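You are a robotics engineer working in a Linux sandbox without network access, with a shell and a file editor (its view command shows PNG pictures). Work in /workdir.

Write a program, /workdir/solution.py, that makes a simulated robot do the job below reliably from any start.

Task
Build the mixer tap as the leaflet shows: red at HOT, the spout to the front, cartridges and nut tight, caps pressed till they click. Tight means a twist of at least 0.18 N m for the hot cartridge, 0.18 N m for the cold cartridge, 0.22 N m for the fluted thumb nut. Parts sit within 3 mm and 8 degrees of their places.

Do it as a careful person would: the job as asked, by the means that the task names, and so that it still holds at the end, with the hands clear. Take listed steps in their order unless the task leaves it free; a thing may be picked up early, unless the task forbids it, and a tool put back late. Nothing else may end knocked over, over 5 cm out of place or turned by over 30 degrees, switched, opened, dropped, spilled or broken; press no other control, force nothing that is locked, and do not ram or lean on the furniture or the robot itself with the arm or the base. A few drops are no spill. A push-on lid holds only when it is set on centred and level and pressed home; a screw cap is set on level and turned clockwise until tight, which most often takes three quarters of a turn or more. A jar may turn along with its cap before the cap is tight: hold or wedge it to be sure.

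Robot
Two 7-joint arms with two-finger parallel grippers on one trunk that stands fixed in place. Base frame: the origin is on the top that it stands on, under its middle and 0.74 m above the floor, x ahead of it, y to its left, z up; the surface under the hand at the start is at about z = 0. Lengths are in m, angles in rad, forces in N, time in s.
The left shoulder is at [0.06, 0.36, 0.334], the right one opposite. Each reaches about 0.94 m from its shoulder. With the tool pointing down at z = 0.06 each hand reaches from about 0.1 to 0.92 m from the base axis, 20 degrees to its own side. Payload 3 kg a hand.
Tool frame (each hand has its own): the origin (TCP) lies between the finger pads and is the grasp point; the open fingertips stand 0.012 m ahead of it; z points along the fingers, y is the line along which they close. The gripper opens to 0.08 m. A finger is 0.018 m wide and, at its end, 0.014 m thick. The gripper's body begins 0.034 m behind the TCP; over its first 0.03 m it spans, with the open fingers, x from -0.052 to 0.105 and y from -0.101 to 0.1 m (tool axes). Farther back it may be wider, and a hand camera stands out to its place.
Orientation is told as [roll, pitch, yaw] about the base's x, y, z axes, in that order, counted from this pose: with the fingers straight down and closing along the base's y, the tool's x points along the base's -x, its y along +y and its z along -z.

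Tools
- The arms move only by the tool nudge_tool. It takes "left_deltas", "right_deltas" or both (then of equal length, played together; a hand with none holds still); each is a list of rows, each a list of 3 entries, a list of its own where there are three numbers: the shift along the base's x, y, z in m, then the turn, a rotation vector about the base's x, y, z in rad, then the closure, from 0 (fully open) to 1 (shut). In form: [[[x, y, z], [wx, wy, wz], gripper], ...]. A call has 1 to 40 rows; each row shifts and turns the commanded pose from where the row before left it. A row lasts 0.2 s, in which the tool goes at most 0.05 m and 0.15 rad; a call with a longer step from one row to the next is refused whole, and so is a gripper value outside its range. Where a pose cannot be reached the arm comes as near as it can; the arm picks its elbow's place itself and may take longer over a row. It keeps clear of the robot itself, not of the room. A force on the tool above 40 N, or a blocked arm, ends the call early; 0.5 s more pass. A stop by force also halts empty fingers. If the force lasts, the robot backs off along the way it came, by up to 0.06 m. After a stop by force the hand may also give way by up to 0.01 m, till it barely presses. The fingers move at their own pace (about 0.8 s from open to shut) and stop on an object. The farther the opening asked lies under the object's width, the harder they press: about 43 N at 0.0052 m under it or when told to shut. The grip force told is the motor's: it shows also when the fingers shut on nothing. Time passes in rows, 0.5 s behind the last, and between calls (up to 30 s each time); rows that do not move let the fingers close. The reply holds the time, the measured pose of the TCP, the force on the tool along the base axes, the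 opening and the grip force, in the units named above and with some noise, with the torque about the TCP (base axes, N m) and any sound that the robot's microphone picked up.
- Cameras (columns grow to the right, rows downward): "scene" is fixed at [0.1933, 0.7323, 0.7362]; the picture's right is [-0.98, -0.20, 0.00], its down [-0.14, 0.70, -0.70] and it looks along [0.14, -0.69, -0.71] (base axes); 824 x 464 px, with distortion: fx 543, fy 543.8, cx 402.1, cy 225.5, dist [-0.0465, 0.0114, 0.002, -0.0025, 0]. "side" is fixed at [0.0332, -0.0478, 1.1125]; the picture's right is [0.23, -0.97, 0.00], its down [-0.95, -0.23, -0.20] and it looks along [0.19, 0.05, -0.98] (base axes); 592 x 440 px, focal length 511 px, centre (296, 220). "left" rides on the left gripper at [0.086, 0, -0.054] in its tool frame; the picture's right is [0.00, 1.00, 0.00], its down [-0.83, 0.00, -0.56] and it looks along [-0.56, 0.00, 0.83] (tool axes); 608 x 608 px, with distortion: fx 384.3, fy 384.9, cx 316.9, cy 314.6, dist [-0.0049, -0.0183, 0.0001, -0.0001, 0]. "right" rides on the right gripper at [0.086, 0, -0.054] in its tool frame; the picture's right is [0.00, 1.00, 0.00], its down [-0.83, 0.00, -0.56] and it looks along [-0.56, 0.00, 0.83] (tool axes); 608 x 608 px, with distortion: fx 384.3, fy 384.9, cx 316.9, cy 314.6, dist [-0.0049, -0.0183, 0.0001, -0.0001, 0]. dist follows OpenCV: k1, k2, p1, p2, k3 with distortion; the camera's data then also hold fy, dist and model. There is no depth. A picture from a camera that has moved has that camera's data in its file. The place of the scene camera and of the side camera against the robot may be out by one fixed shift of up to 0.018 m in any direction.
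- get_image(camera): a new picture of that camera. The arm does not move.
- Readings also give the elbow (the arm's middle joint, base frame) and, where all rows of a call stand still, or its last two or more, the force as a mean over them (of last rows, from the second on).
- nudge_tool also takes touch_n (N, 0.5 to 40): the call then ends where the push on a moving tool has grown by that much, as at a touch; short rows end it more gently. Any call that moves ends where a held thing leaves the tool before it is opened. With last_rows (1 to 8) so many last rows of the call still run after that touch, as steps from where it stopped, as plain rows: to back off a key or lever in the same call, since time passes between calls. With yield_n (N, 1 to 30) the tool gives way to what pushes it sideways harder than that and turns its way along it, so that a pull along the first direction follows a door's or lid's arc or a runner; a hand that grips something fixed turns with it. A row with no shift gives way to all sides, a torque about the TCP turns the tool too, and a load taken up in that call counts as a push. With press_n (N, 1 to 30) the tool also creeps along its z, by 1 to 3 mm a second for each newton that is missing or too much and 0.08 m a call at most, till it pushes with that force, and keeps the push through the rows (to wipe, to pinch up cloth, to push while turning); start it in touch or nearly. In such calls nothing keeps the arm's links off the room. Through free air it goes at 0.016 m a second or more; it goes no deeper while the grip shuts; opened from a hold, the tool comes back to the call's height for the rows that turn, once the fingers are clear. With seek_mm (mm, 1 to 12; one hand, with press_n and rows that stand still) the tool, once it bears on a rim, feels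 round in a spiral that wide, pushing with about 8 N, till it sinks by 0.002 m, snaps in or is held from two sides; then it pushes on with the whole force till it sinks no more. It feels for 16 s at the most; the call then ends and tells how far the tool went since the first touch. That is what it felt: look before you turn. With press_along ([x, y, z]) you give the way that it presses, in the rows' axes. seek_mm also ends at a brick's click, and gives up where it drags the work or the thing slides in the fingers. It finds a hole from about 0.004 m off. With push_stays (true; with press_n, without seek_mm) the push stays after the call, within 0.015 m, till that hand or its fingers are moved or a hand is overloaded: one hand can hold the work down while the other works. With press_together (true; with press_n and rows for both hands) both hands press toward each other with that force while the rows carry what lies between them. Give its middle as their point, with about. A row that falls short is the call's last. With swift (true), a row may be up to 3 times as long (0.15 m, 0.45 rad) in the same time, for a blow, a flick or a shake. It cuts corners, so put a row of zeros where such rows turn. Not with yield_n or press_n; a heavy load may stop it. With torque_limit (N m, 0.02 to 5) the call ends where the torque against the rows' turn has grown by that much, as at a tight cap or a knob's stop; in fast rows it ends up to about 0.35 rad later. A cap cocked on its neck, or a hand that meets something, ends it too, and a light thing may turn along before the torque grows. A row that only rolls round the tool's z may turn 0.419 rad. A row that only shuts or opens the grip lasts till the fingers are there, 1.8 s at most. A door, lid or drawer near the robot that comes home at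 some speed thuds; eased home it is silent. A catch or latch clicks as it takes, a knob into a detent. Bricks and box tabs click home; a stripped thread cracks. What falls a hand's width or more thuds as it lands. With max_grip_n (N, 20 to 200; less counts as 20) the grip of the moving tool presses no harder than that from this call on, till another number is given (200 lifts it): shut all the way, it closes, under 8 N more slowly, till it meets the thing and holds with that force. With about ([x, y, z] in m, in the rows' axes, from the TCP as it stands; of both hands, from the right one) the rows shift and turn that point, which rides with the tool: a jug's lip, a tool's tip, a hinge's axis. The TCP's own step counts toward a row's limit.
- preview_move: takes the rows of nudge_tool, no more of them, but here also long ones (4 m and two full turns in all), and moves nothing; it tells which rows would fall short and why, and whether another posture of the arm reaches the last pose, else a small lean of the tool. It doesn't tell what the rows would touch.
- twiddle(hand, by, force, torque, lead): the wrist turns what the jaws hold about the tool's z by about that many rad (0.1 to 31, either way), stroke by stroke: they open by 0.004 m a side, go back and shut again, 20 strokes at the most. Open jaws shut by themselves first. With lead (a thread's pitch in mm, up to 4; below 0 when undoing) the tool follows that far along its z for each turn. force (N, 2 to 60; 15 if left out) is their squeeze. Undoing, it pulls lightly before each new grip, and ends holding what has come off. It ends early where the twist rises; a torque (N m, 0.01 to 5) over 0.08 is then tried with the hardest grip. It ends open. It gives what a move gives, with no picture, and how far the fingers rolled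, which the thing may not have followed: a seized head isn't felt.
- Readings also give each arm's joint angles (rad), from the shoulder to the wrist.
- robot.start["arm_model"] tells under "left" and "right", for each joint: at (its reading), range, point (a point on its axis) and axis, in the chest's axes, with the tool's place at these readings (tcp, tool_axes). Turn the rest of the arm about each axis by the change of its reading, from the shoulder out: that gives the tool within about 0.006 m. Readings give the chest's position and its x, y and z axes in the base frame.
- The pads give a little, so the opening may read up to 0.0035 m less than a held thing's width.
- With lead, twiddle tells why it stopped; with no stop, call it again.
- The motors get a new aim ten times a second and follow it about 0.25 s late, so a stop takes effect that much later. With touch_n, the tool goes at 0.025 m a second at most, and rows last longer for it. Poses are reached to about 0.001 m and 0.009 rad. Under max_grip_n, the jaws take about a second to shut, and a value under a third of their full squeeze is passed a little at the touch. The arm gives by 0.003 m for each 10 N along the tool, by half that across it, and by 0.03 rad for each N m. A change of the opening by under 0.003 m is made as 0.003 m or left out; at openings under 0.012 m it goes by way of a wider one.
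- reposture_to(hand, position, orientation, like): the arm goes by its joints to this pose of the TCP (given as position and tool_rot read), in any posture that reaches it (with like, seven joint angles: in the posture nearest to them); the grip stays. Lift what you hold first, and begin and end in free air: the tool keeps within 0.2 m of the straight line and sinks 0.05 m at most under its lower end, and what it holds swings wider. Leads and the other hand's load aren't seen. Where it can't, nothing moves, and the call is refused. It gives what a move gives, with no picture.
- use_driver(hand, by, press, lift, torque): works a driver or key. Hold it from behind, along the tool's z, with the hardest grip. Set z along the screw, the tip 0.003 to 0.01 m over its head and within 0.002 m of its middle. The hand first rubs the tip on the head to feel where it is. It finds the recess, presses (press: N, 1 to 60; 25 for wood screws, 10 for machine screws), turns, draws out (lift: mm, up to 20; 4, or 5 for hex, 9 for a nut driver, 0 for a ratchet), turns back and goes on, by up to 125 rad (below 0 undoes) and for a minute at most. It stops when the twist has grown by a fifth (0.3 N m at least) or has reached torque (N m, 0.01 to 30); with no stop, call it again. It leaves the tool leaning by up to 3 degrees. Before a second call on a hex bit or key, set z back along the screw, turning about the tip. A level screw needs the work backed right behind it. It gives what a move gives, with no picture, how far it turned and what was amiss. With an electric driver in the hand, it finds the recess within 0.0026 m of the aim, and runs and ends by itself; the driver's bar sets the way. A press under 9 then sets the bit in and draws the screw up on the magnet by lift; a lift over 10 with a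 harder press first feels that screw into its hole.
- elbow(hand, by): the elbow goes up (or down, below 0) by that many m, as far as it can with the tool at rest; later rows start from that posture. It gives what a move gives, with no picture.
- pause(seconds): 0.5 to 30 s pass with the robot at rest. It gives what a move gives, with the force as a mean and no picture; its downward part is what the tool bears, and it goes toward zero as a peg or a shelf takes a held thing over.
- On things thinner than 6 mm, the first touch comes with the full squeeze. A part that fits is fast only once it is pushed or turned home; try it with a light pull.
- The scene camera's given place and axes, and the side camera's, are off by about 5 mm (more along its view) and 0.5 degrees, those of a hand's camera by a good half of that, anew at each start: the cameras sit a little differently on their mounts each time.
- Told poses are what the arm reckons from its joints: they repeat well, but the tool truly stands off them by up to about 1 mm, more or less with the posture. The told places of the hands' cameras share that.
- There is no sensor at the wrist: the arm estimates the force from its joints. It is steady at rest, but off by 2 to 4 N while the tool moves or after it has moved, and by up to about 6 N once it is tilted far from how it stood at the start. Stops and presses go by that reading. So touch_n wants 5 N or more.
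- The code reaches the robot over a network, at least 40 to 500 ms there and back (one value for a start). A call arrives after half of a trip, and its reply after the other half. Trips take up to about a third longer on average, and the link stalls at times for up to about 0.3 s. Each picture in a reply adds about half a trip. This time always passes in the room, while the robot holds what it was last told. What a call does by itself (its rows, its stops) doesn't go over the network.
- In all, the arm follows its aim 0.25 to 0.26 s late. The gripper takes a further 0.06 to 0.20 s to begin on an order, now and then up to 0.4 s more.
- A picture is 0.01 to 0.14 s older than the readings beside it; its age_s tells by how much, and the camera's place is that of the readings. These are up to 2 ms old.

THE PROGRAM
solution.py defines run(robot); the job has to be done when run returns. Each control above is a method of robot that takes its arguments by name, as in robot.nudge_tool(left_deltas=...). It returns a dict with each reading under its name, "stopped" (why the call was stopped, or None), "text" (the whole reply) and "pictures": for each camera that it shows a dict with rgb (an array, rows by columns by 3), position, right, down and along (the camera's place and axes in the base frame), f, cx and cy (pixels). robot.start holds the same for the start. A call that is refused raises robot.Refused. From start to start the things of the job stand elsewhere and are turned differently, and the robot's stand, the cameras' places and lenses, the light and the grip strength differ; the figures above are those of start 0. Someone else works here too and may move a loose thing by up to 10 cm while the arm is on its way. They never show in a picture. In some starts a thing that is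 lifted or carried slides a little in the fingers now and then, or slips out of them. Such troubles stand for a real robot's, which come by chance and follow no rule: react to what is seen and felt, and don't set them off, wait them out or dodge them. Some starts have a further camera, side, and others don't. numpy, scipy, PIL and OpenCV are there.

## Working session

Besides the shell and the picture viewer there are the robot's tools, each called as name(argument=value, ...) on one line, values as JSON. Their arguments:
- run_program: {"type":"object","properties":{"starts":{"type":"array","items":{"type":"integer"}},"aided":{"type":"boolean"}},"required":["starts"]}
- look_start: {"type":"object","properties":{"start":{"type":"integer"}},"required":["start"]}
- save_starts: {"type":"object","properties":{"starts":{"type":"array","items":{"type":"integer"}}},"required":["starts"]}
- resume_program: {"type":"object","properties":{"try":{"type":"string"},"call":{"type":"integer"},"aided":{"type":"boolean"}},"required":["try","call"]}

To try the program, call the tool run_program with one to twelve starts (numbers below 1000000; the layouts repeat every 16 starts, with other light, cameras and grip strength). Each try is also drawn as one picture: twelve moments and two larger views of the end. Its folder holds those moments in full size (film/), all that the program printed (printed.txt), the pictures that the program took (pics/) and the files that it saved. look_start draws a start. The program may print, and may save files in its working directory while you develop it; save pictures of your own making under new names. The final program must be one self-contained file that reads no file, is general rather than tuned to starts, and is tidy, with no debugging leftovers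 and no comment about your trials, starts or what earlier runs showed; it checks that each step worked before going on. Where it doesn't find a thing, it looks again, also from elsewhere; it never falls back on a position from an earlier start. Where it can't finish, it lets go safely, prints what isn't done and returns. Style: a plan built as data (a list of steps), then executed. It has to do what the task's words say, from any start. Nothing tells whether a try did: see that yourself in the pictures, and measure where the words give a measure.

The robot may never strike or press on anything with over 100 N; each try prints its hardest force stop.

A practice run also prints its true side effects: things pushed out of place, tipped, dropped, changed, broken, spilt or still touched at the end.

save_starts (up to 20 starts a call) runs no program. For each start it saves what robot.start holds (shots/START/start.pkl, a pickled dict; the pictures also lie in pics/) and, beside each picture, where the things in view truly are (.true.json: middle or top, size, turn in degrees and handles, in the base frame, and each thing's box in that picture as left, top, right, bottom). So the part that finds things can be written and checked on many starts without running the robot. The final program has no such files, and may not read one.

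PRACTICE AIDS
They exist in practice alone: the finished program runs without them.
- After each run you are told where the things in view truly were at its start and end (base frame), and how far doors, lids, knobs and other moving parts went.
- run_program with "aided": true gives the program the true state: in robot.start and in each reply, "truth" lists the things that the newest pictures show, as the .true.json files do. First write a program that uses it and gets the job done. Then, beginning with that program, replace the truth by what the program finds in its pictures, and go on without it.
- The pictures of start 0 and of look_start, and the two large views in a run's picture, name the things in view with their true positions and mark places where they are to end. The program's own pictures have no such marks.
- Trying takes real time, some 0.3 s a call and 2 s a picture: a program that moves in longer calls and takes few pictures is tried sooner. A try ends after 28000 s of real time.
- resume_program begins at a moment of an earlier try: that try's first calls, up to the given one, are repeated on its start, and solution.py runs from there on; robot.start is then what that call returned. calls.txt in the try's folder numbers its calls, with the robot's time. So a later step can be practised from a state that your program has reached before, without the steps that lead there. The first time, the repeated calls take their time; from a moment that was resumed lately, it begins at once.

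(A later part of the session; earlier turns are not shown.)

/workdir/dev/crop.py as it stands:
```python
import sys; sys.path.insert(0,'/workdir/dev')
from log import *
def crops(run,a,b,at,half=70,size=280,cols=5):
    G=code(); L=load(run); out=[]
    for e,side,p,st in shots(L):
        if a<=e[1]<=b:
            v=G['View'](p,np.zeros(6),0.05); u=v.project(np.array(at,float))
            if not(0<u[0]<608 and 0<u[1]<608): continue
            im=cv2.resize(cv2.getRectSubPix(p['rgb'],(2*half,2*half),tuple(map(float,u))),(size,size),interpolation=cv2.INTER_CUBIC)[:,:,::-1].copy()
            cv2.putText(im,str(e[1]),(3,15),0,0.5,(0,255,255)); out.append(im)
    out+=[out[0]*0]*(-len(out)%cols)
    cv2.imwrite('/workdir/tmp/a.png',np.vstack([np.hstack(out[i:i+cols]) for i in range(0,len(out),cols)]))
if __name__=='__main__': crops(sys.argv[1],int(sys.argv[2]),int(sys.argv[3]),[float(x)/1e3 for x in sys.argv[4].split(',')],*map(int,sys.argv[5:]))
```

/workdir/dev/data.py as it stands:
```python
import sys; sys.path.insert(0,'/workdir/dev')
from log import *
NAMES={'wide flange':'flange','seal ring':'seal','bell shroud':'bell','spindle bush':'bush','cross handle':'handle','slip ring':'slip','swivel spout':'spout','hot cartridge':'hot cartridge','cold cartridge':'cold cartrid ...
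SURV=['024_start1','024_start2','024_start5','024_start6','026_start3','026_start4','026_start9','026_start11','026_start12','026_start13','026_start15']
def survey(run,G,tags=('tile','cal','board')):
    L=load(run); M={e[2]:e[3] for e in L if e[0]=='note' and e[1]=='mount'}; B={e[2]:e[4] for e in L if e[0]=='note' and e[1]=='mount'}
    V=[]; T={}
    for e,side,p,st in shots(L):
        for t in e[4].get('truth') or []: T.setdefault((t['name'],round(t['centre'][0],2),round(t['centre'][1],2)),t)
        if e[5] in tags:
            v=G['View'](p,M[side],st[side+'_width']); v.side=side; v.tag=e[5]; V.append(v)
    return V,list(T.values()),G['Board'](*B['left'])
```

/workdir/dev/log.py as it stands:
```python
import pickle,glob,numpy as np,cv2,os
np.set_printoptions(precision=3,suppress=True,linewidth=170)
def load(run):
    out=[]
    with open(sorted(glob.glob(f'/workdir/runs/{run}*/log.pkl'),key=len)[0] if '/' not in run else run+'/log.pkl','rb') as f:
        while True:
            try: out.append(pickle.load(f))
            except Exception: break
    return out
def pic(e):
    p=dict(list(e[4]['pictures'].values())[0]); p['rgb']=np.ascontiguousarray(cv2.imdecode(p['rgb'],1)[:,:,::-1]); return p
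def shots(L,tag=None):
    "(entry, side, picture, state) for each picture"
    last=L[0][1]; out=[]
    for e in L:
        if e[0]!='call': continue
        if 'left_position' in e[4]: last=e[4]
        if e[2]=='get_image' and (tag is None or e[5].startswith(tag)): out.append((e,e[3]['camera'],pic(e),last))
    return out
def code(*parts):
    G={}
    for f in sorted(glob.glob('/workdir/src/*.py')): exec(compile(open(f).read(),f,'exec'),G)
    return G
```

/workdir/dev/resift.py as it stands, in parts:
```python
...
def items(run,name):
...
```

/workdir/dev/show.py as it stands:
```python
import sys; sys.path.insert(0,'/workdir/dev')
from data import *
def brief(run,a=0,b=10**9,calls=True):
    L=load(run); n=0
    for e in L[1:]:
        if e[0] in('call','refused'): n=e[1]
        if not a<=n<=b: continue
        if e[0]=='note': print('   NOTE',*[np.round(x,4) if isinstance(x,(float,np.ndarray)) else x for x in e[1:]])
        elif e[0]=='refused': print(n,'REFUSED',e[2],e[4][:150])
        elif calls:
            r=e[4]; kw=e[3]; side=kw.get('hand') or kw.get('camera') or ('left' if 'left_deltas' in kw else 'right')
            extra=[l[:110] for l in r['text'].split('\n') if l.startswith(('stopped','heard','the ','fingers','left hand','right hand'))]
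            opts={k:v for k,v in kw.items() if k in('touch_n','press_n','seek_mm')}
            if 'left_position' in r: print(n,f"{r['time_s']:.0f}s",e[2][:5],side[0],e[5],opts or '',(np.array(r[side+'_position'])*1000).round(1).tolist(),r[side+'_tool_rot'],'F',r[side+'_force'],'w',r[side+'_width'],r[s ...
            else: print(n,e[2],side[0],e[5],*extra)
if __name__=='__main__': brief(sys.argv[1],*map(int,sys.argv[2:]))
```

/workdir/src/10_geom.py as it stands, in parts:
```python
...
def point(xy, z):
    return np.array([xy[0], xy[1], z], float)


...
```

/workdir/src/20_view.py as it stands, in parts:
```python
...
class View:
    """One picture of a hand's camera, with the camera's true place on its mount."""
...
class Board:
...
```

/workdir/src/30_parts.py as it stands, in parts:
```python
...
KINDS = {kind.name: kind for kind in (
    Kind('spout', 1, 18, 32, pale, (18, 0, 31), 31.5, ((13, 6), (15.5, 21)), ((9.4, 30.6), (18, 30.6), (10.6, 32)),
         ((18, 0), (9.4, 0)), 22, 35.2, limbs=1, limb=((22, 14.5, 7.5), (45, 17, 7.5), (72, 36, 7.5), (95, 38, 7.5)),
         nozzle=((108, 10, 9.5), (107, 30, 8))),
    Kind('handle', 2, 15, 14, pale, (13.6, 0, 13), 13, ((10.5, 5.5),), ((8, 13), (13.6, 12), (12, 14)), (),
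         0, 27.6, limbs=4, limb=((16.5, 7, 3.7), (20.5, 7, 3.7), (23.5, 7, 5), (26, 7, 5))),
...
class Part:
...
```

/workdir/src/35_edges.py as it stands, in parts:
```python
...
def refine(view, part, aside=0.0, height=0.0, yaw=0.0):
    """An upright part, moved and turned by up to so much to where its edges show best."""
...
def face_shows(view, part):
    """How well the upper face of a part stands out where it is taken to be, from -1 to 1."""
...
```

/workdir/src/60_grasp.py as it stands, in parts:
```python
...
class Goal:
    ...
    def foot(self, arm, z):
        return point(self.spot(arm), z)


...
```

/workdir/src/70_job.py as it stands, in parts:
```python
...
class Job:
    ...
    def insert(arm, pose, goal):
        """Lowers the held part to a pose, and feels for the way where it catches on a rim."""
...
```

run_program(starts=[2,4,8,12,5,9,10,15], aided=true)

```text
start 2: the program ran to its end; ended at 461 s after 214 calls; force stops 0; side effects: none; picture: runs/036_start2/film.png
truly, at the start (base frame, m): wide flange middle [0.484, 0.1, 0.005], turned 91.0 degrees; seal ring middle [0.148, 0.223, 0.027], turned -76.0 degrees; bell shroud middle [0.382, 0.192, 0.022], turned -78.0 degrees; spindle bush middle [0.433, 0.367, 0.006], turned -112.0 degrees; cross handle middle [0.321, 0.318, 0.007], turned 42.0 degrees; slip ring middle [0.174, 0.118, 0.027], turned -76.0 degrees; wide flange middle [0.039, -0.156, 0.005], turned -95.0 degrees; seal ring middle [0.359, -0.318, 0.027], turned -100.0 degrees; bell shroud middle [0.514, 0.021, 0.022], turned 45.0 degrees; spindle bush middle [0.26, -0.383, 0.006], turned -67.0 degrees; cross handle middle [0.421, -0.235, 0.007], turned -103.0 degrees; slip ring middle [0.341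, -0.424, 0.027], turned -100.0 degrees; swivel spout middle [0.266, -0.036, 0.023], turned 8.0 degrees; hot cartridge middle [0.161, 0.171, 0.034], turned -76.0 degrees; index cap middle [0.309, 0.175, 0.006], turned -96.0 degrees; cold cartridge middle [0.35, -0.371, 0.034], turned -100.0 degrees
truly, at the end (base frame, m): wide flange middle [0.564, 0.499, 0.026], turned 180.0 degrees; seal ring middle [0.148, 0.223, 0.027], turned -76.0 degrees; bell shroud middle [0.382, 0.192, 0.022], turned -78.0 degrees; spindle bush middle [0.433, 0.367, 0.006], turned -112.0 degrees; cross handle middle [0.321, 0.318, 0.007], turned 42.0 degrees; slip ring middle [0.174, 0.118, 0.027], turned -76.0 degrees; wide flange middle [0.039, -0.156, 0.005], turned -95.0 degrees; seal ring middle [0.359, -0.318, 0.027], turned -100.0 degrees; bell shroud middle [0.514, 0.021, 0.022], turned 45.0 degrees; spindle bush middle [0.26, -0.383, 0.006], turned -67.0 degrees; cross handle middle [0.421, -0.235, 0.007], turned -103.0 degrees; slip ring middle [0.341, -0.424, 0.027], turned -100.0 degrees; swivel spout middle [0.266, -0.036, 0.023], turned 8.0 degrees; hot cartridge middle [0.161, 0.171, 0.034], turned -76.0 degrees; index cap middle [0.309, 0.175, 0.006], turned -96.0 degrees; cold cartridge middle [0.35, -0.371, 0.034], turned -100.0 degrees
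While trying to set the flange on the hot seat: the flange slipped out of the right hand.
While trying to set the flange on the hot seat: the flange slipped out of the left hand.
While trying to set the flange on the hot seat: the jaws did not close on the flange as they should.
While trying to set the flange on the hot seat: the jaws did not close on the flange as they should.
While trying to set the flange on the hot seat: the left arm finds no clear way.
While trying to set the flange on the hot seat: the left arm finds no clear way.
While trying to set the flange on the hot seat: the left arm finds no clear way.
While trying to set the flange on the hot seat: the left arm finds no clear way.
Not done from set the flange on the hot seat
real 357 cpu 48

start 4: the program ran to its end; ended at 1901 s after 843 calls; force stops 0; side effects: none; picture: runs/036_start4/film.png
truly, at the start (base frame, m): wide flange middle [0.468, 0.189, 0.005], turned -57.0 degrees; seal ring middle [0.296, 0.247, 0.027], turned -111.0 degrees; bell shroud middle [0.546, 0.327, 0.022], turned -167.0 degrees; spindle bush middle [0.377, 0.143, 0.006], turned 14.0 degrees; cross handle middle [0.106, 0.161, 0.007], turned 90.0 degrees; slip ring middle [0.258, 0.146, 0.027], turned -111.0 degrees; wide flange middle [0.527, -0.059, 0.005], turned 75.0 degrees; seal ring middle [0.284, -0.31, 0.027], turned -107.0 degrees; bell shroud middle [0.127, -0.237, 0.022], turned 49.0 degrees; spindle bush middle [0.411, -0.342, 0.006], turned 165.0 degrees; cross handle middle [0.427, -0.235, 0.007], turned 5.0 degrees; slip ring middle [0.252, -0.413, 0.027], turned -107.0 degrees; swivel spout middle [0.205, -0.076, 0.023], turned -102.0 degrees; hot cartridge middle [0.277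, 0.197, 0.034], turned -111.0 degrees; index cap middle [0.377, 0.302, 0.006], turned -60.0 degrees; cold cartridge middle [0.268, -0.361, 0.034], turned -107.0 degrees
truly, at the end (base frame, m): wide flange middle [0.37, 0.047, 0.029], turned -3.0 degrees; seal ring middle [0.37, 0.048, 0.049], turned -159.0 degrees; bell shroud middle [0.371, 0.048, 0.056], turned 133.0 degrees; spindle bush middle [0.37, 0.049, 0.084], turned -5.0 degrees; cross handle middle [0.37, 0.048, 0.084], turned 91.0 degrees; slip ring middle [0.37, -0.03, 0.043], turned -106.0 degrees; wide flange middle [0.37, -0.109, 0.029], turned 15.0 degrees; seal ring middle [0.37, -0.108, 0.049], turned 161.0 degrees; bell shroud middle [0.369, -0.108, 0.056], turned -37.0 degrees; cross handle middle [0.37, -0.108, 0.084], turned 0.0 degrees; slip ring middle [0.37, -0.031, 0.079], turned -44.0 degrees; swivel spout middle [0.32, -0.033, 0.068], turned -88.0 degrees; hot cartridge middle [0.37, 0.048, 0.069], turned -152.0 degrees; index cap middle [0.37, 0.048, 0.098], turned -59.0 degrees; cold cartridge middle [0.37, -0.108, 0.069], turned -57.0 degrees; index cap middle [0.37, -0.108, 0.098], turned 113.0 degrees
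dropped flange; While trying to set the flange on the hot seat: the flange slipped out of the left hand.
dropped seal; While trying to set the seal on the hot seat: the seal slipped out of the right hand.
dropped bell; While trying to set the bell on the cold seat: the bell slipped out of the right hand.
dropped handle; While trying to set the handle on the cold seat: the handle slipped out of the left hand.
dropped slip ring; While trying to set the slip ring on the middle seat: the slip ring slipped out of the right hand.
dropped spout; While trying to set the spout on the middle seat: the spout slipped out of the right hand.
dropped nut; While trying to set the nut on the middle seat: the nut slipped out of the left hand.
The tap is built.
real 1572 cpu 225

start 8: the program ran to its end; ended at 1618 s after 678 calls; force stops 2, the hardest at 40 N; side effects: mx valve1 is still touched; picture: runs/036_start8/film.png
truly, at the start (base frame, m): wide flange middle [0.49, 0.123, 0.005], turned -44.0 degrees; seal ring middle [0.191, 0.401, 0.027], turned -67.0 degrees; bell shroud middle [0.621, 0.4, 0.022], turned -36.0 degrees; spindle bush middle [0.375, 0.293, 0.006], turned -75.0 degrees; cross handle middle [0.217, 0.554, 0.007], turned -147.0 degrees; slip ring middle [0.234, 0.302, 0.027], turned -67.0 degrees; wide flange middle [0.482, 0.297, 0.005], turned 15.0 degrees; seal ring middle [0.167, -0.007, 0.027], turned -100.0 degrees; bell shroud middle [0.227, -0.288, 0.022], turned -129.0 degrees; spindle bush middle [0.382, -0.079, 0.006], turned 17.0 degrees; cross handle middle [0.495, -0.152, 0.007], turned -100.0 degrees; slip ring middle [0.148, -0.114, 0.027], turned -100.0 degrees; swivel spout middle [0.244, 0.172, 0.023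], turned -7.0 degrees; hot cartridge middle [0.212, 0.352, 0.034], turned -67.0 degrees; index cap middle [0.477, 0.397, 0.006], turned 52.0 degrees; cold cartridge middle [0.158, -0.06, 0.034], turned -100.0 degrees
truly, at the end (base frame, m): wide flange middle [0.369, 0.198, 0.029], turned 4.0 degrees; seal ring middle [0.369, 0.198, 0.049], turned -36.0 degrees; bell shroud middle [0.621, 0.4, 0.022], turned -36.0 degrees; spindle bush middle [0.375, 0.293, 0.006], turned -75.0 degrees; cross handle middle [0.217, 0.554, 0.007], turned -147.0 degrees; slip ring middle [0.234, 0.302, 0.027], turned -67.0 degrees; wide flange middle [0.37, 0.043, 0.029], turned -25.0 degrees; seal ring middle [0.371, 0.042, 0.049], turned -62.0 degrees; bell shroud middle [0.227, -0.288, 0.022], turned -129.0 degrees; spindle bush middle [0.382, -0.079, 0.006], turned 17.0 degrees; cross handle middle [0.495, -0.152, 0.007], turned -100.0 degrees; slip ring middle [0.148, -0.114, 0.027], turned -100.0 degrees; swivel spout middle [0.244, 0.172, 0.023], turned -7.0 degrees; hot cartridge middle [0.37, 0.198, 0.069], turned -56.0 degrees; index cap middle [0.477, 0.397, 0.006], turned 52.0 degrees; cold cartridge middle [0.429, -0.386, 0.637], turned -84.0 degrees
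While trying to set the flange on the hot seat: the flange slipped out of the left hand.
dropped cold cartridge; While trying to set the cold cartridge on the cold seat: the cold cartridge slipped out of the right hand.
While trying to set the cold cartridge on the cold seat: the cold cartridge slipped out of the right hand.
While trying to set the cold cartridge on the cold seat: the cold cartridge slipped out of the right hand.
While trying to set the cold cartridge on the cold seat: the cold cartridge slipped out of the right hand.
While trying to set the cold cartridge on the cold seat: no cold cartridge is to be seen.
While trying to set the cold cartridge on the cold seat: no cold cartridge is to be seen.
While trying to set the cold cartridge on the cold seat: no cold cartridge is to be seen.
While trying to set the cold cartridge on the cold seat: no cold cartridge is to be seen.
Not done from set the cold cartridge on the cold seat
real 1563 cpu 212

start 12: the program ran to its end; ended at 864 s after 361 calls; force stops 0; side effects: none; picture: runs/036_start12/film.png
truly, at the start (base frame, m): wide flange middle [0.182, 0.711, 0.005], turned 38.0 degrees; seal ring middle [0.196, 0.594, 0.027], turned -104.0 degrees; bell shroud middle [0.479, 0.618, 0.022], turned 31.0 degrees; spindle bush middle [0.479, 0.426, 0.006], turned -64.0 degrees; cross handle middle [0.377, 0.495, 0.007], turned -106.0 degrees; slip ring middle [0.17, 0.489, 0.027], turned -104.0 degrees; wide flange middle [0.4, 0.025, 0.005], turned -94.0 degrees; seal ring middle [0.174, 0.12, 0.027], turned -75.0 degrees; bell shroud middle [0.303, 0.012, 0.022], turned 165.0 degrees; spindle bush middle [0.417, 0.105, 0.006], turned -148.0 degrees; cross handle middle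 [0.224, -0.087, 0.007], turned 179.0 degrees; slip ring middle [0.202, 0.016, 0.027], turned -75.0 degrees; swivel spout middle [0.239, 0.348, 0.023], turned 179.0 degrees; hot cartridge middle [0.183, 0.541, 0.034], turned -104.0 degrees; index cap middle [0.308, 0.553, 0.006], turned -78.0 degrees; cold cartridge middle [0.188, 0.068, 0.034], turned -75.0 degrees
truly, at the end (base frame, m): wide flange middle [0.369, 0.192, 0.029], turned -8.0 degrees; seal ring middle [0.369, 0.348, 0.049], turned -100.0 degrees; bell shroud middle [0.479, 0.618, 0.022], turned 31.0 degrees; spindle bush middle [0.479, 0.426, 0.006], turned -64.0 degrees; cross handle middle [0.377, 0.495, 0.007], turned -106.0 degrees; slip ring middle [0.17, 0.489, 0.027], turned -104.0 degrees; wide flange middle [0.369, 0.348, 0.029], turned -73.0 degrees; seal ring middle [0.323, 0.152, 0.017], turned 4.0 degrees; bell shroud middle [0.349, -0.19, 0.022], turned 145.0 degrees; spindle bush middle [0.44, 0.021, 0.006], turned -168.0 degrees; cross handle middle [0.224, -0.087, 0.007], turned 179.0 degrees; slip ring middle [0.202, 0.016, 0.027], turned -75.0 degrees; swivel spout middle [0.239, 0.348, 0.023], turned 179.0 degrees; hot cartridge middle [0.183, 0.541, 0.034], turned -104.0 degrees; index cap middle [0.308, 0.553, 0.006], turned -78.0 degrees; cold cartridge middle [0.188, 0.068, 0.034], turned -75.0 degrees
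dropped flange; While trying to set the flange on the cold seat: the flange slipped out of the left hand.
While trying to set the flange on the cold seat: the flange slipped out of the left hand.
While trying to set the flange on the cold seat: the flange is not where it was.
While trying to set the flange on the cold seat: the flange is not where it was.
dropped seal; While trying to set the seal on the hot seat: the seal slipped out of the right hand.
While trying to set the seal on the cold seat: no hand can get at the seal.
While trying to set the seal on the cold seat: no hand can get at the seal.
While trying to set the seal on the cold seat: no hand can get at the seal.
While trying to set the seal on the cold seat: no hand can get at the seal.
While trying to set the seal on the cold seat: no hand can get at the seal.
While trying to set the seal on the cold seat: no hand can get at the seal.
While trying to set the seal on the cold seat: no hand can get at the seal.
While trying to set the seal on the cold seat: no hand can get at the seal.
Not done from set the seal on the cold seat
real 950 cpu 365

start 5: the program ran to its end; ended at 540 s after 193 calls; force stops 0; side effects: none; picture: runs/036_start5/film.png
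truly, at the start (base frame, m): wide flange middle [0.171, 0.204, 0.005], turned 156.0 degrees; seal ring middle [0.177, 0.513, 0.027], turned -80.0 degrees; bell shroud middle [0.61, 0.438, 0.022], turned -27.0 degrees; spindle bush middle [0.184, 0.317, 0.006], turned 105.0 degrees; cross handle middle [0.186, 0.625, 0.007], turned 39.0 degrees; slip ring middle [0.197, 0.407, 0.027], turned -80.0 degrees; wide flange middle [0.517, 0.111, 0.005], turned 136.0 degrees; seal ring middle [0.241, -0.081, 0.027], turned -93.0 degrees; bell shroud middle [0.368, -0.206, 0.022], turned 93.0 degrees; spindle bush middle [0.351, -0.11, 0.006], turned -149.0 degrees; cross handle middle [0.11, -0.024, 0.007], turned -108.0 degrees; slip ring middle [0.235, -0.189, 0.027], turned -93.0 degrees; swivel spout middle [0.261, 0.273, 0.023], turned -161.0 degrees; hot cartridge middle [0.187, 0.46, 0.034], turned -80.0 degrees; index cap middle [0.464, 0.431, 0.006], turned 58.0 degrees; cold cartridge middle [0.238, -0.135, 0.034], turned -93.0 degrees
truly, at the end (base frame, m): wide flange middle [0.37, 0.092, 0.029], turned 151.0 degrees; seal ring middle [0.369, 0.248, 0.049], turned -179.0 degrees; bell shroud middle [0.61, 0.438, 0.022], turned -27.0 degrees; spindle bush middle [0.184, 0.317, 0.006], turned 105.0 degrees; cross handle middle [0.186, 0.625, 0.007], turned 39.0 degrees; slip ring middle [0.197, 0.407, 0.027], turned -80.0 degrees; wide flange middle [0.369, 0.248, 0.029], turned 155.0 degrees; seal ring middle [0.336, 0.049, 0.017], turned -129.0 degrees; bell shroud middle [0.368, -0.206, 0.022], turned 93.0 degrees; spindle bush middle [0.351, -0.11, 0.006], turned -149.0 degrees; cross handle middle [0.11, -0.024, 0.007], turned -108.0 degrees; slip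 ring middle [0.235, -0.189, 0.027], turned -93.0 degrees; swivel spout middle [0.261, 0.273, 0.023], turned -161.0 degrees; hot cartridge middle [0.187, 0.46, 0.034], turned -80.0 degrees; index cap middle [0.464, 0.431, 0.006], turned 58.0 degrees; cold cartridge middle [0.238, -0.135, 0.034], turned -93.0 degrees
While trying to set the flange on the cold seat: the jaws did not close on the flange as they should.
dropped seal; While trying to set the seal on the cold seat: the seal slipped out of the left hand.
While trying to set the seal on the cold seat: no hand can get at the seal.
While trying to set the seal on the cold seat: no hand can get at the seal.
While trying to set the seal on the cold seat: no hand can get at the seal.
While trying to set the seal on the cold seat: no hand can get at the seal.
While trying to set the seal on the cold seat: no hand can get at the seal.
While trying to set the seal on the cold seat: no hand can get at the seal.
While trying to set the seal on the cold seat: no hand can get at the seal.
Not done from set the seal on the cold seat
real 625 cpu 236

start 9: the program ran to its end; ended at 1781 s after 794 calls; force stops 0; side effects: none; picture: runs/036_start9/film.png
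truly, at the start (base frame, m): wide flange middle [0.38, 0.299, 0.005], turned 111.0 degrees; seal ring middle [0.252, 0.405, 0.027], turned -70.0 degrees; bell shroud middle [0.493, 0.202, 0.022], turned 119.0 degrees; spindle bush middle [0.478, 0.461, 0.006], turned -91.0 degrees; cross handle middle [0.053, 0.215, 0.007], turned -93.0 degrees; slip ring middle [0.289, 0.304, 0.027], turned -70.0 degrees; wide flange middle [0.158, 0.122, 0.005], turned -34.0 degrees; seal ring middle [0.277, -0.206, 0.027], turned -123.0 degrees; bell shroud middle [0.515, -0.243, 0.022], turned 115.0 degrees; spindle bush middle [0.469, -0.18, 0.006], turned 151.0 degrees; cross handle middle [0.489, -0.032, 0.007], turned -111.0 degrees; slip ring middle [0.218, -0.297, 0.027], turned -123.0 degrees; swivel spout middle [0.257, 0.152, 0.023], turned -7.0 degrees; hot cartridge middle [0.271, 0.355, 0.034], turned -70.0 degrees; index cap middle [0.445, 0.304, 0.006], turned -52.0 degrees; cold cartridge middle [0.248, -0.251, 0.034], turned -123.0 degrees
truly, at the end (base frame, m): wide flange middle [0.37, 0.148, 0.029], turned 90.0 degrees; seal ring middle [0.37, 0.148, 0.049], turned 164.0 degrees; bell shroud middle [0.37, 0.149, 0.058], turned 93.0 degrees; spindle bush middle [0.37, 0.148, 0.088], turned -149.0 degrees; cross handle middle [0.053, 0.215, 0.007], turned -93.0 degrees; slip ring middle [0.289, 0.304, 0.027], turned -70.0 degrees; wide flange middle [0.369, -0.008, 0.029], turned -73.0 degrees; seal ring middle [0.37, -0.008, 0.049], turned -97.0 degrees; bell shroud middle [0.369, -0.008, 0.056], turned 116.0 degrees; spindle bush middle [0.37, -0.007, 0.083], turned -169.0 degrees; cross handle middle [0.37, 0.148, 0.087], turned -91.0 degrees;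 slip ring middle [0.218, -0.297, 0.027], turned -123.0 degrees; swivel spout middle [0.257, 0.152, 0.023], turned -7.0 degrees; hot cartridge middle [0.37, 0.148, 0.073], turned 56.0 degrees; index cap middle [0.445, 0.304, 0.006], turned -52.0 degrees; cold cartridge middle [0.37, -0.008, 0.069], turned -98.0 degrees
dropped flange; While trying to set the flange on the cold seat: the flange slipped out of the right hand.
dropped seal; While trying to set the seal on the hot seat: the seal slipped out of the left hand.
dropped seal; While trying to set the seal on the cold seat: the seal slipped out of the left hand.
dropped bell; While trying to set the bell on the cold seat: the bell slipped out of the left hand.
dropped bush; While trying to set the bush on the hot seat: the bush slipped out of the left hand.
dropped handle; While trying to set the handle on the hot seat: the handle slipped out of the right hand.
While trying to set the handle on the hot seat: the jaws did not close on the handle as they should.
While trying to press the part on the hot seat home: the handle does not go home.
While trying to press the part on the hot seat home: the handle does not go home.
While trying to press the part on the hot seat home: the handle does not go home.
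While trying to press the part on the hot seat home: the handle does not go home.
While trying to press the part on the hot seat home: the handle does not go home.
While trying to press the part on the hot seat home: the handle does not go home.
While trying to press the part on the hot seat home: the handle does not go home.
While trying to press the part on the hot seat home: the handle does not go home.
Not done from set the handle on the hot seat
real 1482 cpu 164

start 10: the program ran to its end; ended at 1747 s after 699 calls; force stops 0; side effects: none; picture: runs/036_start10/film.png
truly, at the start (base frame, m): wide flange middle [0.229, 0.339, 0.005], turned 174.0 degrees; seal ring middle [0.317, 0.31, 0.027], turned -74.0 degrees; bell shroud middle [0.23, 0.2, 0.022], turned 17.0 degrees; spindle bush middle [0.219, -0.057, 0.006], turned 94.0 degrees; cross handle middle [0.152, 0.062, 0.007], turned -163.0 degrees; slip ring middle [0.347, 0.206, 0.027], turned -74.0 degrees; wide flange middle [0.226, -0.486, 0.005], turned -173.0 degrees; seal ring middle [0.244, -0.258, 0.027], turned -97.0 degrees; bell shroud middle [0.168, -0.169, 0.022], turned -162.0 degrees; spindle bush middle [0.455, -0.385, 0.006], turned 38.0 degrees; cross handle middle [0.45, -0.198, 0.007], turned 111.0 degrees; slip ring middle [0.232, -0.365, 0.027], turned -97.0 degrees; swivel spout middle [0.24, 0.067, 0.023], turned -1.0 degrees; hot cartridge middle [0.332, 0.258, 0.034], turned -74.0 degrees; index cap middle [0.409, 0.228, 0.006], turned -35.0 degrees; cold cartridge middle [0.238, -0.311, 0.034], turned -97.0 degrees
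truly, at the end (base frame, m): wide flange middle [0.369, 0.048, 0.029], turned -124.0 degrees; seal ring middle [0.369, 0.048, 0.049], turned 178.0 degrees; bell shroud middle [0.369, 0.048, 0.056], turned 86.0 degrees; cross handle middle [0.37, 0.047, 0.084], turned 90.0 degrees; slip ring middle [0.37, -0.031, 0.043], turned -63.0 degrees; wide flange middle [0.37, -0.109, 0.029], turned -152.0 degrees; seal ring middle [0.37, -0.108, 0.049], turned -63.0 degrees; bell shroud middle [0.37, -0.109, 0.056], turned 138.0 degrees; spindle bush middle [0.37, -0.108, 0.083], turned 79.0 degrees; cross handle middle [0.37, -0.108, 0.084], turned 91.0 degrees; slip ring middle [0.371, -0.03, 0.079], turned -85.0 degrees; swivel spout middle [0.32, -0.032, 0.068], turned -88.0 degrees; hot cartridge middle [0.37, 0.048, 0.069], turned -120.0 degrees; index cap middle [0.37, 0.048, 0.098], turned -14.0 degrees; cold cartridge middle [0.37, -0.108, 0.069], turned -118.0 degrees; index cap middle [0.37, -0.108, 0.098], turned -71.0 degrees
dropped seal; While trying to set the seal on the cold seat: the seal slipped out of the left hand.
dropped hot cartridge; While trying to set the hot cartridge on the hot seat: the hot cartridge slipped out of the right hand.
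dropped bell; While trying to set the bell on the hot seat: the bell slipped out of the right hand.
dropped handle; While trying to set the handle on the hot seat: the handle slipped out of the left hand.
dropped handle; While trying to set the handle on the cold seat: the handle slipped out of the left hand.
The tap is built.
real 1375 cpu 132

start 15: the program ran to its end; ended at 2504 s after 1059 calls; force stops 0; side effects: none; picture: runs/036_start15/film.png
truly, at the start (base frame, m): wide flange middle [0.494, 0.064, 0.005], turned -15.0 degrees; seal ring middle [0.262, 0.457, 0.027], turned -84.0 degrees; bell shroud middle [0.104, 0.235, 0.022], turned -35.0 degrees; spindle bush middle [0.366, 0.354, 0.006], turned 43.0 degrees; cross handle middle [0.496, 0.167, 0.007], turned -168.0 degrees; slip ring middle [0.274, 0.35, 0.027], turned -84.0 degrees; wide flange middle [0.302, -0.409, 0.005], turned -165.0 degrees; seal ring middle [0.351, -0.12, 0.027], turned -92.0 degrees; bell shroud middle [0.269, -0.258, 0.022], turned 87.0 degrees; spindle bush middle [0.171, -0.179, 0.006], turned -92.0 degrees; cross handle middle [0.502, -0.058, 0.007], turned -6.0 degrees; slip ring middle [0.348, -0.228, 0.027], turned -92.0 degrees; swivel spout middle [0.228, 0.142, 0.023], turned 128.0 degrees; hot cartridge middle [0.268, 0.403, 0.034], turned -84.0 degrees; index cap middle [0.41, 0.389, 0.006], turned -72.0 degrees; cold cartridge middle [0.349, -0.174, 0.034], turned -92.0 degrees
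truly, at the end (base frame, m): wide flange middle [0.369, 0.148, 0.029], turned -13.0 degrees; bell shroud middle [0.37, 0.147, 0.056], turned 26.0 degrees; spindle bush middle [0.37, 0.148, 0.083], turned 24.0 degrees; cross handle middle [0.37, 0.148, 0.084], turned -179.0 degrees; slip ring middle [0.371, 0.07, 0.079], turned -25.0 degrees; wide flange middle [0.369, -0.008, 0.029], turned -166.0 degrees; seal ring middle [0.37, 0.148, 0.049], turned -59.0 degrees; bell shroud middle [0.369, -0.008, 0.056], turned 134.0 degrees; cross handle middle [0.37, -0.008, 0.084], turned 1.0 degrees; slip ring middle [0.37, 0.07, 0.043], turned -51.0 degrees; swivel spout middle [0.32, 0.067, 0.068], turned -87.0 degrees; hot cartridge middle [0.37, 0.148, 0.069], turned -56.0 degrees; index cap middle [0.37, 0.148, 0.098], turned -57.0 degrees; cold cartridge middle [0.37, -0.008, 0.069], turned -76.0 degrees; index cap middle [0.37, -0.008, 0.098], turned 129.0 degrees; fluted thumb nut middle [0.37, 0.07, 0.092], turned -26.0 degrees
While trying to set the flange on the hot seat: the flange is not where it was.
dropped seal; While trying to set the seal on the hot seat: the seal slipped out of the right hand.
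dropped bell; While trying to set the bell on the cold seat: the bell slipped out of the left hand.
dropped bush; While trying to set the bush on the cold seat: the bush slipped out of the left hand.
dropped slip ring; While trying to set the slip ring on the middle seat: the slip ring slipped out of the left hand.
dropped spout; While trying to set the spout on the middle seat: the spout slipped out of the right hand.
While trying to set the spout on the middle seat: no hand can bring the spout to its place.
While trying to set the spout on the middle seat: no hand can bring the spout to its place.
The tap is built.
real 2101 cpu 420
```

```bash
cd /workdir; python dev/notes.py 036_start9 70 330 | cut -c1-130; python dev/show.py 036_start9 | grep -n "twiddle\|twidd" | cut -c1-260; echo; python dev/notes.py 036_start2 | cut -c1-130
```

```text
71 drop flange 13 24
72 TROUBLE the flange slipped out of the right hand
85 sift flange 1.17>1.10 [257, -9, 5] t0 | true [257, -9, 5] t0
85 plan flange right [257, -9, 14] yaw -5.6 lean 0 
96 in flange 24.1/24.0
101 plan seal left [252, 405, 39] yaw 0.6 lean 0.65 
112 drop seal 19 27
113 TROUBLE the seal slipped out of the left hand
126 sift seal 1.13>0.99 [387, 251, 1] t0 | true [386, 251, 3] t0
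126 plan seal left [387, 251, 14] yaw -1.1 lean 0 
137 in seal 51.3/51.4
142 plan seal left [278, -205, 37] yaw -3.2 lean 0 
152 drop seal 3 18
153 TROUBLE the seal slipped out of the left hand
167 sift seal 1.10>0.95 [294, -171, 3] t0 | true [294, -171, 3] t0
167 plan seal left [294, -171, 14] yaw -2.0 lean 0 
173 pre seal [294, -171, 0] [294, -172, 0] face 0.33 | true [294, -171, 3] t0
179 in seal 50.6/51.4
184 plan hot cartridge left [269, 356, 35] yaw -0.2 lean 0.65 
195 in hot cartridge 45.8/45.0
217 plan cold cartridge left [243, -252, 32] yaw -2.1 lean 0 
223 pre cold cartridge [243, -252, 6] [248, -251, 6] face 0.83 | true [248, -251, 34] t0
229 in cold cartridge 46.0/45.0
250 plan bell left [493, 203, 41] yaw -2.9 lean 0 
264 in bell 35.9/34.0
269 plan bell left [513, -243, 41] yaw -3.9 lean 0 
279 drop bell 10 23
280 TROUBLE the bell slipped out of the left hand
294 sift bell 0.77>0.66 [411, -126, 22] t13 | true [416, -129, 22] t0
301 sift bell 0.55>0.43 [364, 32, 46] t125 | true [370, 149, 58] t0
308 sift bell 0.69>0.69 [412, -125, 23] t14 | true [416, -129, 22] t0
314 sift bell 0.56>0.46 [352, -42, 25] t116 | true [416, -129, 22] t0
260:207 466s twidd r tighten  [369.7, 147.9, 71.5] [0.0, 0.002, 1.058] F [2.3, 1.6, 0.4] w 0.0388 0.1 fingers rolled: 2.775 stopped: the twist at the wrist rose to the torque asked for
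261:   NOTE twiddle hot cartridge 2.775 0.0443 the twist at the wrist rose to the torque asked for
269:215 491s twidd r tighten  [369.1, 147.9, 70.4] [0.003, 0.0, 3.124] F [1.3, 0.7, -1.5] w 0.0388 0.0 fingers rolled: 0.017 stopped: the twist at the wrist rose to the torque asked for
270:   NOTE twiddle hot cartridge 0.017 0.0443 the twist at the wrist rose to the torque asked for
301:240 571s twidd l tighten  [370.2, -7.6, 69.2] [-0.001, 0.0, -2.808] F [-0.6, -0.9, -0.1] w 0.0386 0.0 fingers rolled: 9.425
302:   NOTE twiddle cold cartridge 9.425 0.0427 None
310:248 623s twidd l tighten  [370.1, -8.0, 66.4] [-0.009, -0.005, -2.757] F [-0.2, -1.2, 0.6] w 0.0388 0.0 fingers rolled: 8.779 stopped: the twist at the wrist rose to the torque asked for
311:   NOTE twiddle cold cartridge 8.779 0.041 the twist at the wrist rose to the torque asked for

45 plan flange right [484, 101, 14] yaw -5.0 lean 0 
55 TROUBLE the flange slipped out of the right hand
69 sift flange 1.20>1.05 [484, 94, 5] t180 | true [484, 94, 5] t180
69 plan flange left [484, 94, 14] yaw 5.9 lean 0.0 ASIDE
78 TROUBLE the flange slipped out of the left hand
91 sift flange 1.18>1.04 [510, 201, 5] t180 | true [510, 201, 5] t180
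91 plan flange left [510, 201, 14] yaw 0.4 lean 0.0 ASIDE
101 in flange -0.1/0.0
117 sift flange 1.22>1.04 [573, 435, 5] t180 | true [573, 435, 5] t180
117 plan flange left [572, 436, 16] yaw -0.6 lean -0.45 ASIDE
128 in flange 2.5/0.2
132 plan flange left [560, 442, 29] yaw 4.7 lean -0.45 ASIDE
141 TROUBLE the jaws did not close on the flange as they should
155 sift flange 1.10>0.90 [558, 467, 5] t180 | true [558, 467, 5] t180
155 plan flange left [559, 467, 16] yaw 2.9 lean -0.45 ASIDE
162 high flange
171 in flange 2.8/0.2
175 plan flange left [560, 471, 28] yaw 4.7 lean -0.35 ASIDE
183 TROUBLE the jaws did not close on the flange as they should
197 sift flange 1.12>0.98 [566, 500, 5] t180 | true [560, 468, 29] t88
197 plan flange left [566, 500, 16] yaw 3.3 lean -0.45 ASIDE
208 in flange 1.8/0.2
212 plan flange left [560, 500, 25] yaw 4.7 lean -0.2 ASIDE
213 TROUBLE the left arm finds no clear way
213 plan flange left [560, 502, 26] yaw 4.7 lean 0.0 ASIDE
213 TROUBLE the left arm finds no clear way
213 plan flange left [560, 500, 26] yaw 4.7 lean 0.2 ASIDE
213 TROUBLE the left arm finds no clear way
213 plan flange left [560, 500, 25] yaw 1.6 lean 0.2 ASIDE
214 TROUBLE the left arm finds no clear way
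```

```bash
cd /workdir; python dev/show.py 036_start9 189 216 | cut -c1-250 | grep -v "repos\|preview"; python - <<'E'
import sys; sys.path.insert(0,'/workdir/dev')
from log import *
L=load('036_start9')
for e in L[1:]:
    if e[0]=='call' and 135<=e[1]<=262 and e[4].get('truth'):
        T=[(t['name'],(np.array(t['centre'])*1e3).round(1).tolist(),t['tilt']) for t in e[4]['truth'] if abs(t['centre'][0]-0.37)<0.01 and abs(t['centre'][1]-0.148)<0.01 and t['centre'][2]>0.04]
        if e[2]=='get_image' and T: print(e[1],T)
E
python dev/crop.py 036_start9 138 200 370,148,48 90
```

```text
189 get_image l pre hot cartridge
   NOTE pre hot cartridge [0.269 0.356 0.006] 1.885 [0.27  0.354 0.006] 1.885 0.3198 0.7889
190 418s nudge l pre hot cartridge  [270.5, 353.9, 78.5] [-0.005, 0.648, -0.216] F [-0.8, -1.9, 2.3] w 0.0495 0.1
191 421s nudge l pre hot cartridge {'touch_n': 6} [270.2, 354.3, 34.8] [-0.005, 0.646, -0.215] F [-0.4, -1.7, 3.3] w 0.0495 0.1
192 422s nudge l pre hot cartridge  [270.5, 354.3, 34.8] [-0.004, 0.653, -0.215] F [-0.5, -1.6, 2.5] w 0.0245 24.7
194 428s nudge l carry hot cartridge  [368.8, 147.0, 85.9] [0.0, 0.647, -1.056] F [1.3, -0.9, 1.1] w 0.0245 24.7
195 431s nudge l insert hot cartridge {'touch_n': 6} [370.0, 147.8, 74.6] [0.005, 0.647, -1.052] F [4.3, 0.8, 1.6] w 0.0245 25.1 stopped in row 7 (left hand): the force on the tool changed by as much as was asked; the commanded pose now li
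   NOTE in hot cartridge 0.0458 0.045
196 433s nudge l insert hot cartridge  [370.0, 147.8, 74.5] [0.005, 0.647, -1.052] F [0.4, -1.2, 1.7] w 0.0376 0.0
197 434s nudge l insert hot cartridge  [368.4, 147.5, 113.8] [0.002, 0.649, -1.056] F [0.7, -0.2, -1.1] w 0.0376 0.0
198 get_image l done hot cartridge
199 436s nudge l done hot cartridge  [368.0, 147.2, 128.8] [-0.002, 0.651, -1.058] F [0.6, -1.2, 0.0] w 0.0376 0.1
200 437s nudge l done hot cartridge  [368.4, 147.4, 160.0] [-0.002, 0.649, -1.058] F [1.2, -0.8, 0.1] w 0.0376 0.1
   NOTE done hot cartridge [0.369 0.148 0.045] 1.0374
   NOTE step tighten the part on the hot seat
202 441s nudge r done hot cartridge  [432.3, -439.3, 653.6] [0.0, 0.003, -0.213] F [2.2, -3.2, -0.8] w 0.0406 0.0
205 447s nudge r tighten  [369.2, 148.4, 101.8] [0.003, 0.0, 3.131] F [0.9, -0.7, -0.7] w 0.0406 0.0
206 450s nudge r tighten {'touch_n': 6} [368.8, 147.6, 71.6] [0.001, 0.0, 3.131] F [1.6, 1.2, 0.7] w 0.0406 0.0
207 466s twidd r tighten  [369.7, 147.9, 71.5] [0.0, 0.002, 1.058] F [2.3, 1.6, 0.4] w 0.0388 0.1 fingers rolled: 2.775 stopped: the twist at the wrist rose to the torque asked for
   NOTE twiddle hot cartridge 2.775 0.0443 the twist at the wrist rose to the torque asked for
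208 468s nudge r tighten  [369.7, 147.6, 126.7] [0.0, 0.002, 1.058] F [1.9, 0.8, -1.8] w 0.0388 0.1
209 469s nudge r tighten  [368.5, 147.2, 159.9] [-0.002, 0.002, 1.058] F [-0.8, -2.0, -2.2] w 0.0388 0.1
210 471s nudge r tighten  [368.5, 147.6, 160.0] [0.0, 0.002, 1.058] F [-0.7, -1.5, -2.2] w 0.0417 0.0
213 477s nudge r tighten  [369.1, 148.1, 101.6] [0.004, -0.002, 3.131] F [3.9, -0.4, 0.3] w 0.0417 0.1
214 479s nudge r tighten {'touch_n': 6} [368.9, 147.7, 70.7] [0.004, -0.002, 3.131] F [0.8, -0.6, 0.4] w 0.0417 0.0
215 491s twidd r tighten  [369.1, 147.9, 70.4] [0.003, 0.0, 3.124] F [1.3, 0.7, -1.5] w 0.0388 0.0 fingers rolled: 0.017 stopped: the twist at the wrist rose to the torque asked for
   NOTE twiddle hot cartridge 0.017 0.0443 the twist at the wrist rose to the torque asked for
216 493s nudge r tighten  [368.8, 147.3, 125.9] [0.003, 0.0, 3.124] F [-0.5, 0.0, -0.4] w 0.0388 0.0
140 [('seal ring', [368.0, 150.0, 51.0], 9)]
147 [('seal ring', [368.0, 150.0, 51.0], 9)]
157 [('seal ring', [368.0, 150.0, 51.0], 9)]
159 [('seal ring', [368.0, 150.0, 51.0], 9)]
161 [('seal ring', [368.0, 150.0, 51.0], 9)]
163 [('seal ring', [368.0, 150.0, 51.0], 9)]
165 [('seal ring', [368.0, 150.0, 51.0], 9)]
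167 [('seal ring', [368.0, 150.0, 51.0], 9)]
173 [('seal ring', [368.0, 150.0, 51.0], 9)]
182 [('seal ring', [368.0, 150.0, 51.0], 9)]
189 [('seal ring', [368.0, 150.0, 51.0], 9)]
198 [('seal ring', [368.0, 150.0, 51.0], 9), ('hot cartridge', [370.0, 148.0, 74.0], 0)]
223 [('seal ring', [370.0, 150.0, 52.0], 0), ('hot cartridge', [370.0, 148.0, 73.0], 0)]
232 [('seal ring', [370.0, 150.0, 52.0], 0), ('hot cartridge', [370.0, 148.0, 73.0], 0)]
255 [('seal ring', [370.0, 150.0, 52.0], 0), ('hot cartridge', [370.0, 148.0, 73.0], 0)]
```

View /workdir/tmp/a.png

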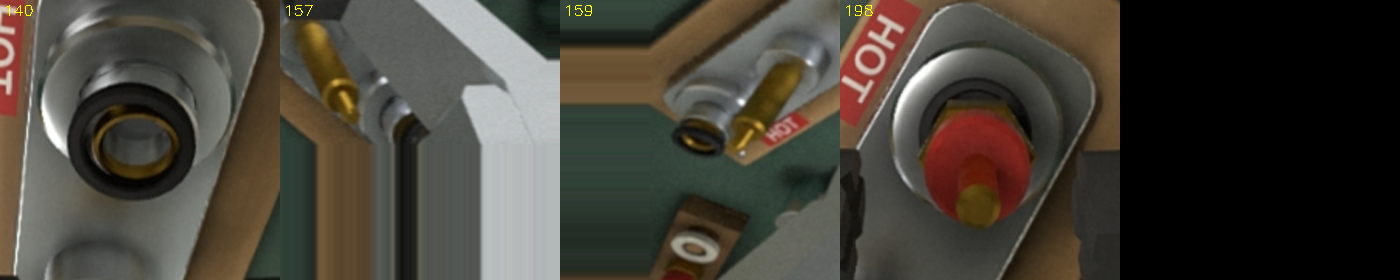

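```bash
cd /workdir; cat > tmp/t2.py <<'E'
import sys; sys.path.insert(0,'/workdir/dev')
from log import *
from collections import defaultdict
G=code(); globals().update(G)
R=defaultdict(list); S=[]
for r in sorted(glob.glob('/workdir/runs/0[23]*')):
    if r.split('/')[-1]<'028': continue
    try: L=load(r)
    except Exception: continue
    tot=defaultdict(list); mount={}; B={}; st=None
    for e in L[1:]:
        if e[0]=='note' and e[1]=='twiddle': tot[e[2]].append(e[3])
        if e[0]=='note' and e[1]=='mount' and len(e)>4: mount[e[2]]=e[3]; B[e[2]]=e[4]
        if e[0]=='call' and 'left_position' in e[4]: st=e[4]
        if e[0]=='call' and e[2]=='get_image' and e[5]=='done seal' and e[4].get('truth') and len(B)==2:
            side=e[3]['camera']; b=Board(*B[side]); v=View(pic(e),mount[side],st[side+'_width'])
            seat=min((b.seat(s) for s in('hot','cold')),key=lambda s:norm(s-st[side+'_position'][:2]))
            if norm(seat-st[side+'_position'][:2])>0.02: continue
            T=[t for t in e[4]['truth'] if t['name']=='seal ring' and norm(t['centre'][:2]-seat)<0.02]
            p=refine(v,Part(KINDS['seal'],point(seat,0.046)),0.005)
            if T: S.append((T[0]['tilt'],round(T[0]['centre'][2]*1e3),round(float(norm(p.foot[:2]-seat))*1e3,1),round(face_shows(v,p),2),round(st[side+'_tool_rot'][1],1),r[-11:]))
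    for k,v in tot.items(): R[k.split()[-1]].append(round(sum(v),1))
for k in R: print(k,sorted(R[k]))
S.sort(key=lambda s:-s[2]); print(len(S),*S[:14],sep='\n'); print([s for s in S if s[0]>2 or s[1]>49]); print(sorted(s[3] for s in S)[:8])
E
OMP_NUM_THREADS=1 python tmp/t2.py
```

```text
cartridge [2.8, 18.0, 18.0, 18.0, 18.0, 18.0, 18.0, 18.0, 18.0, 18.0, 18.1, 18.1, 18.1, 18.1, 18.1, 18.1, 18.1, 18.1, 18.1, 18.1, 18.1, 18.1, 18.1, 18.1, 18.1, 18.1, 18.1, 18.1, 18.1, 18.1, 18.1, 18.1, 18.1, 18.1, 18.2, 18.2, 18.2, 18.2, 18.2, 18.2, 18.2, 18.2, 18.2, 18.2, 18.2, 18.2, 18.8, 18.9, 19.0, 19.0, 19.0, 19.0, 19.1, 19.6, 29.3, 29.5, 32.5]
nut [36.9, 37.0, 37.0, 38.4, 40.9, 43.2, 44.6, 46.0, 46.1, 47.1, 47.5, 54.7, 61.1, 65.4, 81.6, 88.1]
75
(49, 47, 4.6, -0.14, -0.2, '/028_start4')
(43, 46, 3.7, -0.38, 0.8, '/035_start2')
(8, 50, 2.0, 0.87, 0.1, '/028_start3')
(9, 51, 1.8, 0.82, 0.0, '/036_start9')
(0, 49, 1.7, 0.96, 0.0, '030_start10')
(0, 49, 1.7, 0.95, -0.0, '030_start14')
(0, 49, 1.6, 0.93, 0.0, '/034_start3')
(0, 49, 1.4, 0.95, 0.0, '035_start14')
(0, 49, 1.4, 0.96, 0.0, '036_start10')
(0, 49, 1.3, 0.96, 0.0, '/030_start9')
(0, 49, 1.3, 0.82, 0.0, '034_start10')
(0, 49, 1.3, 0.96, 0.0, '/034_start6')
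(0, 49, 1.2, 0.96, 0.0, '030_start15')
(0, 49, 1.2, 0.96, 0.0, '034_start13')
[(49, 47, 4.6, -0.14, -0.2, '/028_start4'), (43, 46, 3.7, -0.38, 0.8, '/035_start2'), (8, 50, 2.0, 0.87, 0.1, '/028_start3'), (9, 51, 1.8, 0.82, 0.0, '/036_start9'), (9, 51, 0.4, 0.95, 0.0, '035_start11'), (8, 50, 0.1, -0.02, 0.7, '034_start10')]
[-0.38, -0.14, -0.02, 0.07, 0.08, 0.12, 0.16, 0.17]
```

```bash
cd /workdir; python dev/notes.py 035_start11 0 168 | grep -i "seal\|hot" | cut -c1-120; python dev/notes.py 028_start3 | grep -i "seal" | cut -c1-120;  python dev/notes.py 034_start10 | grep -i "seal" | cut -c1-120; cat > tmp/t3.py <<'E'
import sys; sys.path.insert(0,'/workdir/dev')
from log import *
for r in sorted(glob.glob('/workdir/runs/03*')):
    try: L=load(r)
    except Exception: continue
    o=[];t=0
    for e in L[1:]:
        if e[0]=='note' and e[1]=='in' and e[2]=='nut': o.append(f'in {e[3]*1e3:.1f}')
        if e[0]=='note' and e[1]=='plan' and e[2]=='nut': o.append(f"lean {e[4]['lean']}")
        if e[0]=='note' and e[1]=='twiddle' and e[2]=='nut': t+=e[3]
    if t: print(r[-11:],o,round(t))
E
python tmp/t3.py
```

```text
96 plan seal right [345, 169, 37] yaw 0.9 lean 0 
107 in seal 48.0/46.0
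112 plan seal right [184, -248, 39] yaw 0.4 lean 0.8 
122 in seal 46.0/46.0
127 plan hot cartridge right [338, 117, 32] yaw 1.5 lean 0 
138 in hot cartridge 45.6/45.0
89 plan seal left [312, 402, 39] yaw 0.4 lean 0.35 
107 in seal 45.1/46.0
111 plan seal right [146, -80, 38] yaw -4.2 lean 0.2 
129 in seal 45.6/46.0
185 plan seal right [318, 310, 37] yaw -3.7 lean 0 
196 drop seal 14 25
197 TROUBLE the seal slipped out of the right hand
211 sift seal 1.14>0.97 [345, 158, 3] t0 | true [345, 158, 3] t0
211 plan seal left [345, 158, 14] yaw -2.0 lean 0 
216 pre seal [345, 158, 0] [345, 157, 0] face 0.38 | true [345, 158, 3] t0
222 in seal 51.2/51.4
227 plan seal left [243, -260, 39] yaw 0.7 lean 0.5 
232 pre seal [243, -260, 24] [244, -257, 24] face 0.92 | true [244, -258, 27] t0
237 drop seal 10 19
238 TROUBLE the seal slipped out of the left hand
252 sift seal 1.07>0.96 [320, -163, 9] t40 | true [320, -163, 11] t39
252 plan seal left [314, -168, 17] yaw -2.4 lean 0.35 ASIDE
263 in seal 3.3/3.5
280 sift seal 1.23>1.12 [122, -69, 0] t0 | true [121, -68, 3] t0
280 plan seal right [122, -69, 14] yaw -3.7 lean 0 
283 plan seal left [122, -69, 17] yaw -0.5 lean 0.65 
295 in seal 50.9/51.4
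/030_start0 ['lean 0', 'in 89.4'] 61
030_start10 ['lean 0', 'in 89.3'] 65
030_start12 ['lean 0.65', 'in 89.4'] 88
030_start14 ['lean 0.2', 'in 89.4'] 47
030_start15 ['lean 0', 'in 89.6'] 38
/030_start5 ['lean 0', 'in 89.2'] 46
/030_start9 ['lean 0', 'in 89.9'] 37
/035_start1 ['lean 0', 'lean 0', 'in 89.7'] 55
/035_start7 ['lean 0', 'lean 0.0', 'in 4.3', 'lean 0', 'in 89.4'] 37
036_start10 ['lean 0', 'in 89.7'] 43
036_start15 ['lean 0', 'in 89.7'] 37
/036_start4 ['lean 0', 'lean 0.8', 'in 89.2'] 47
```

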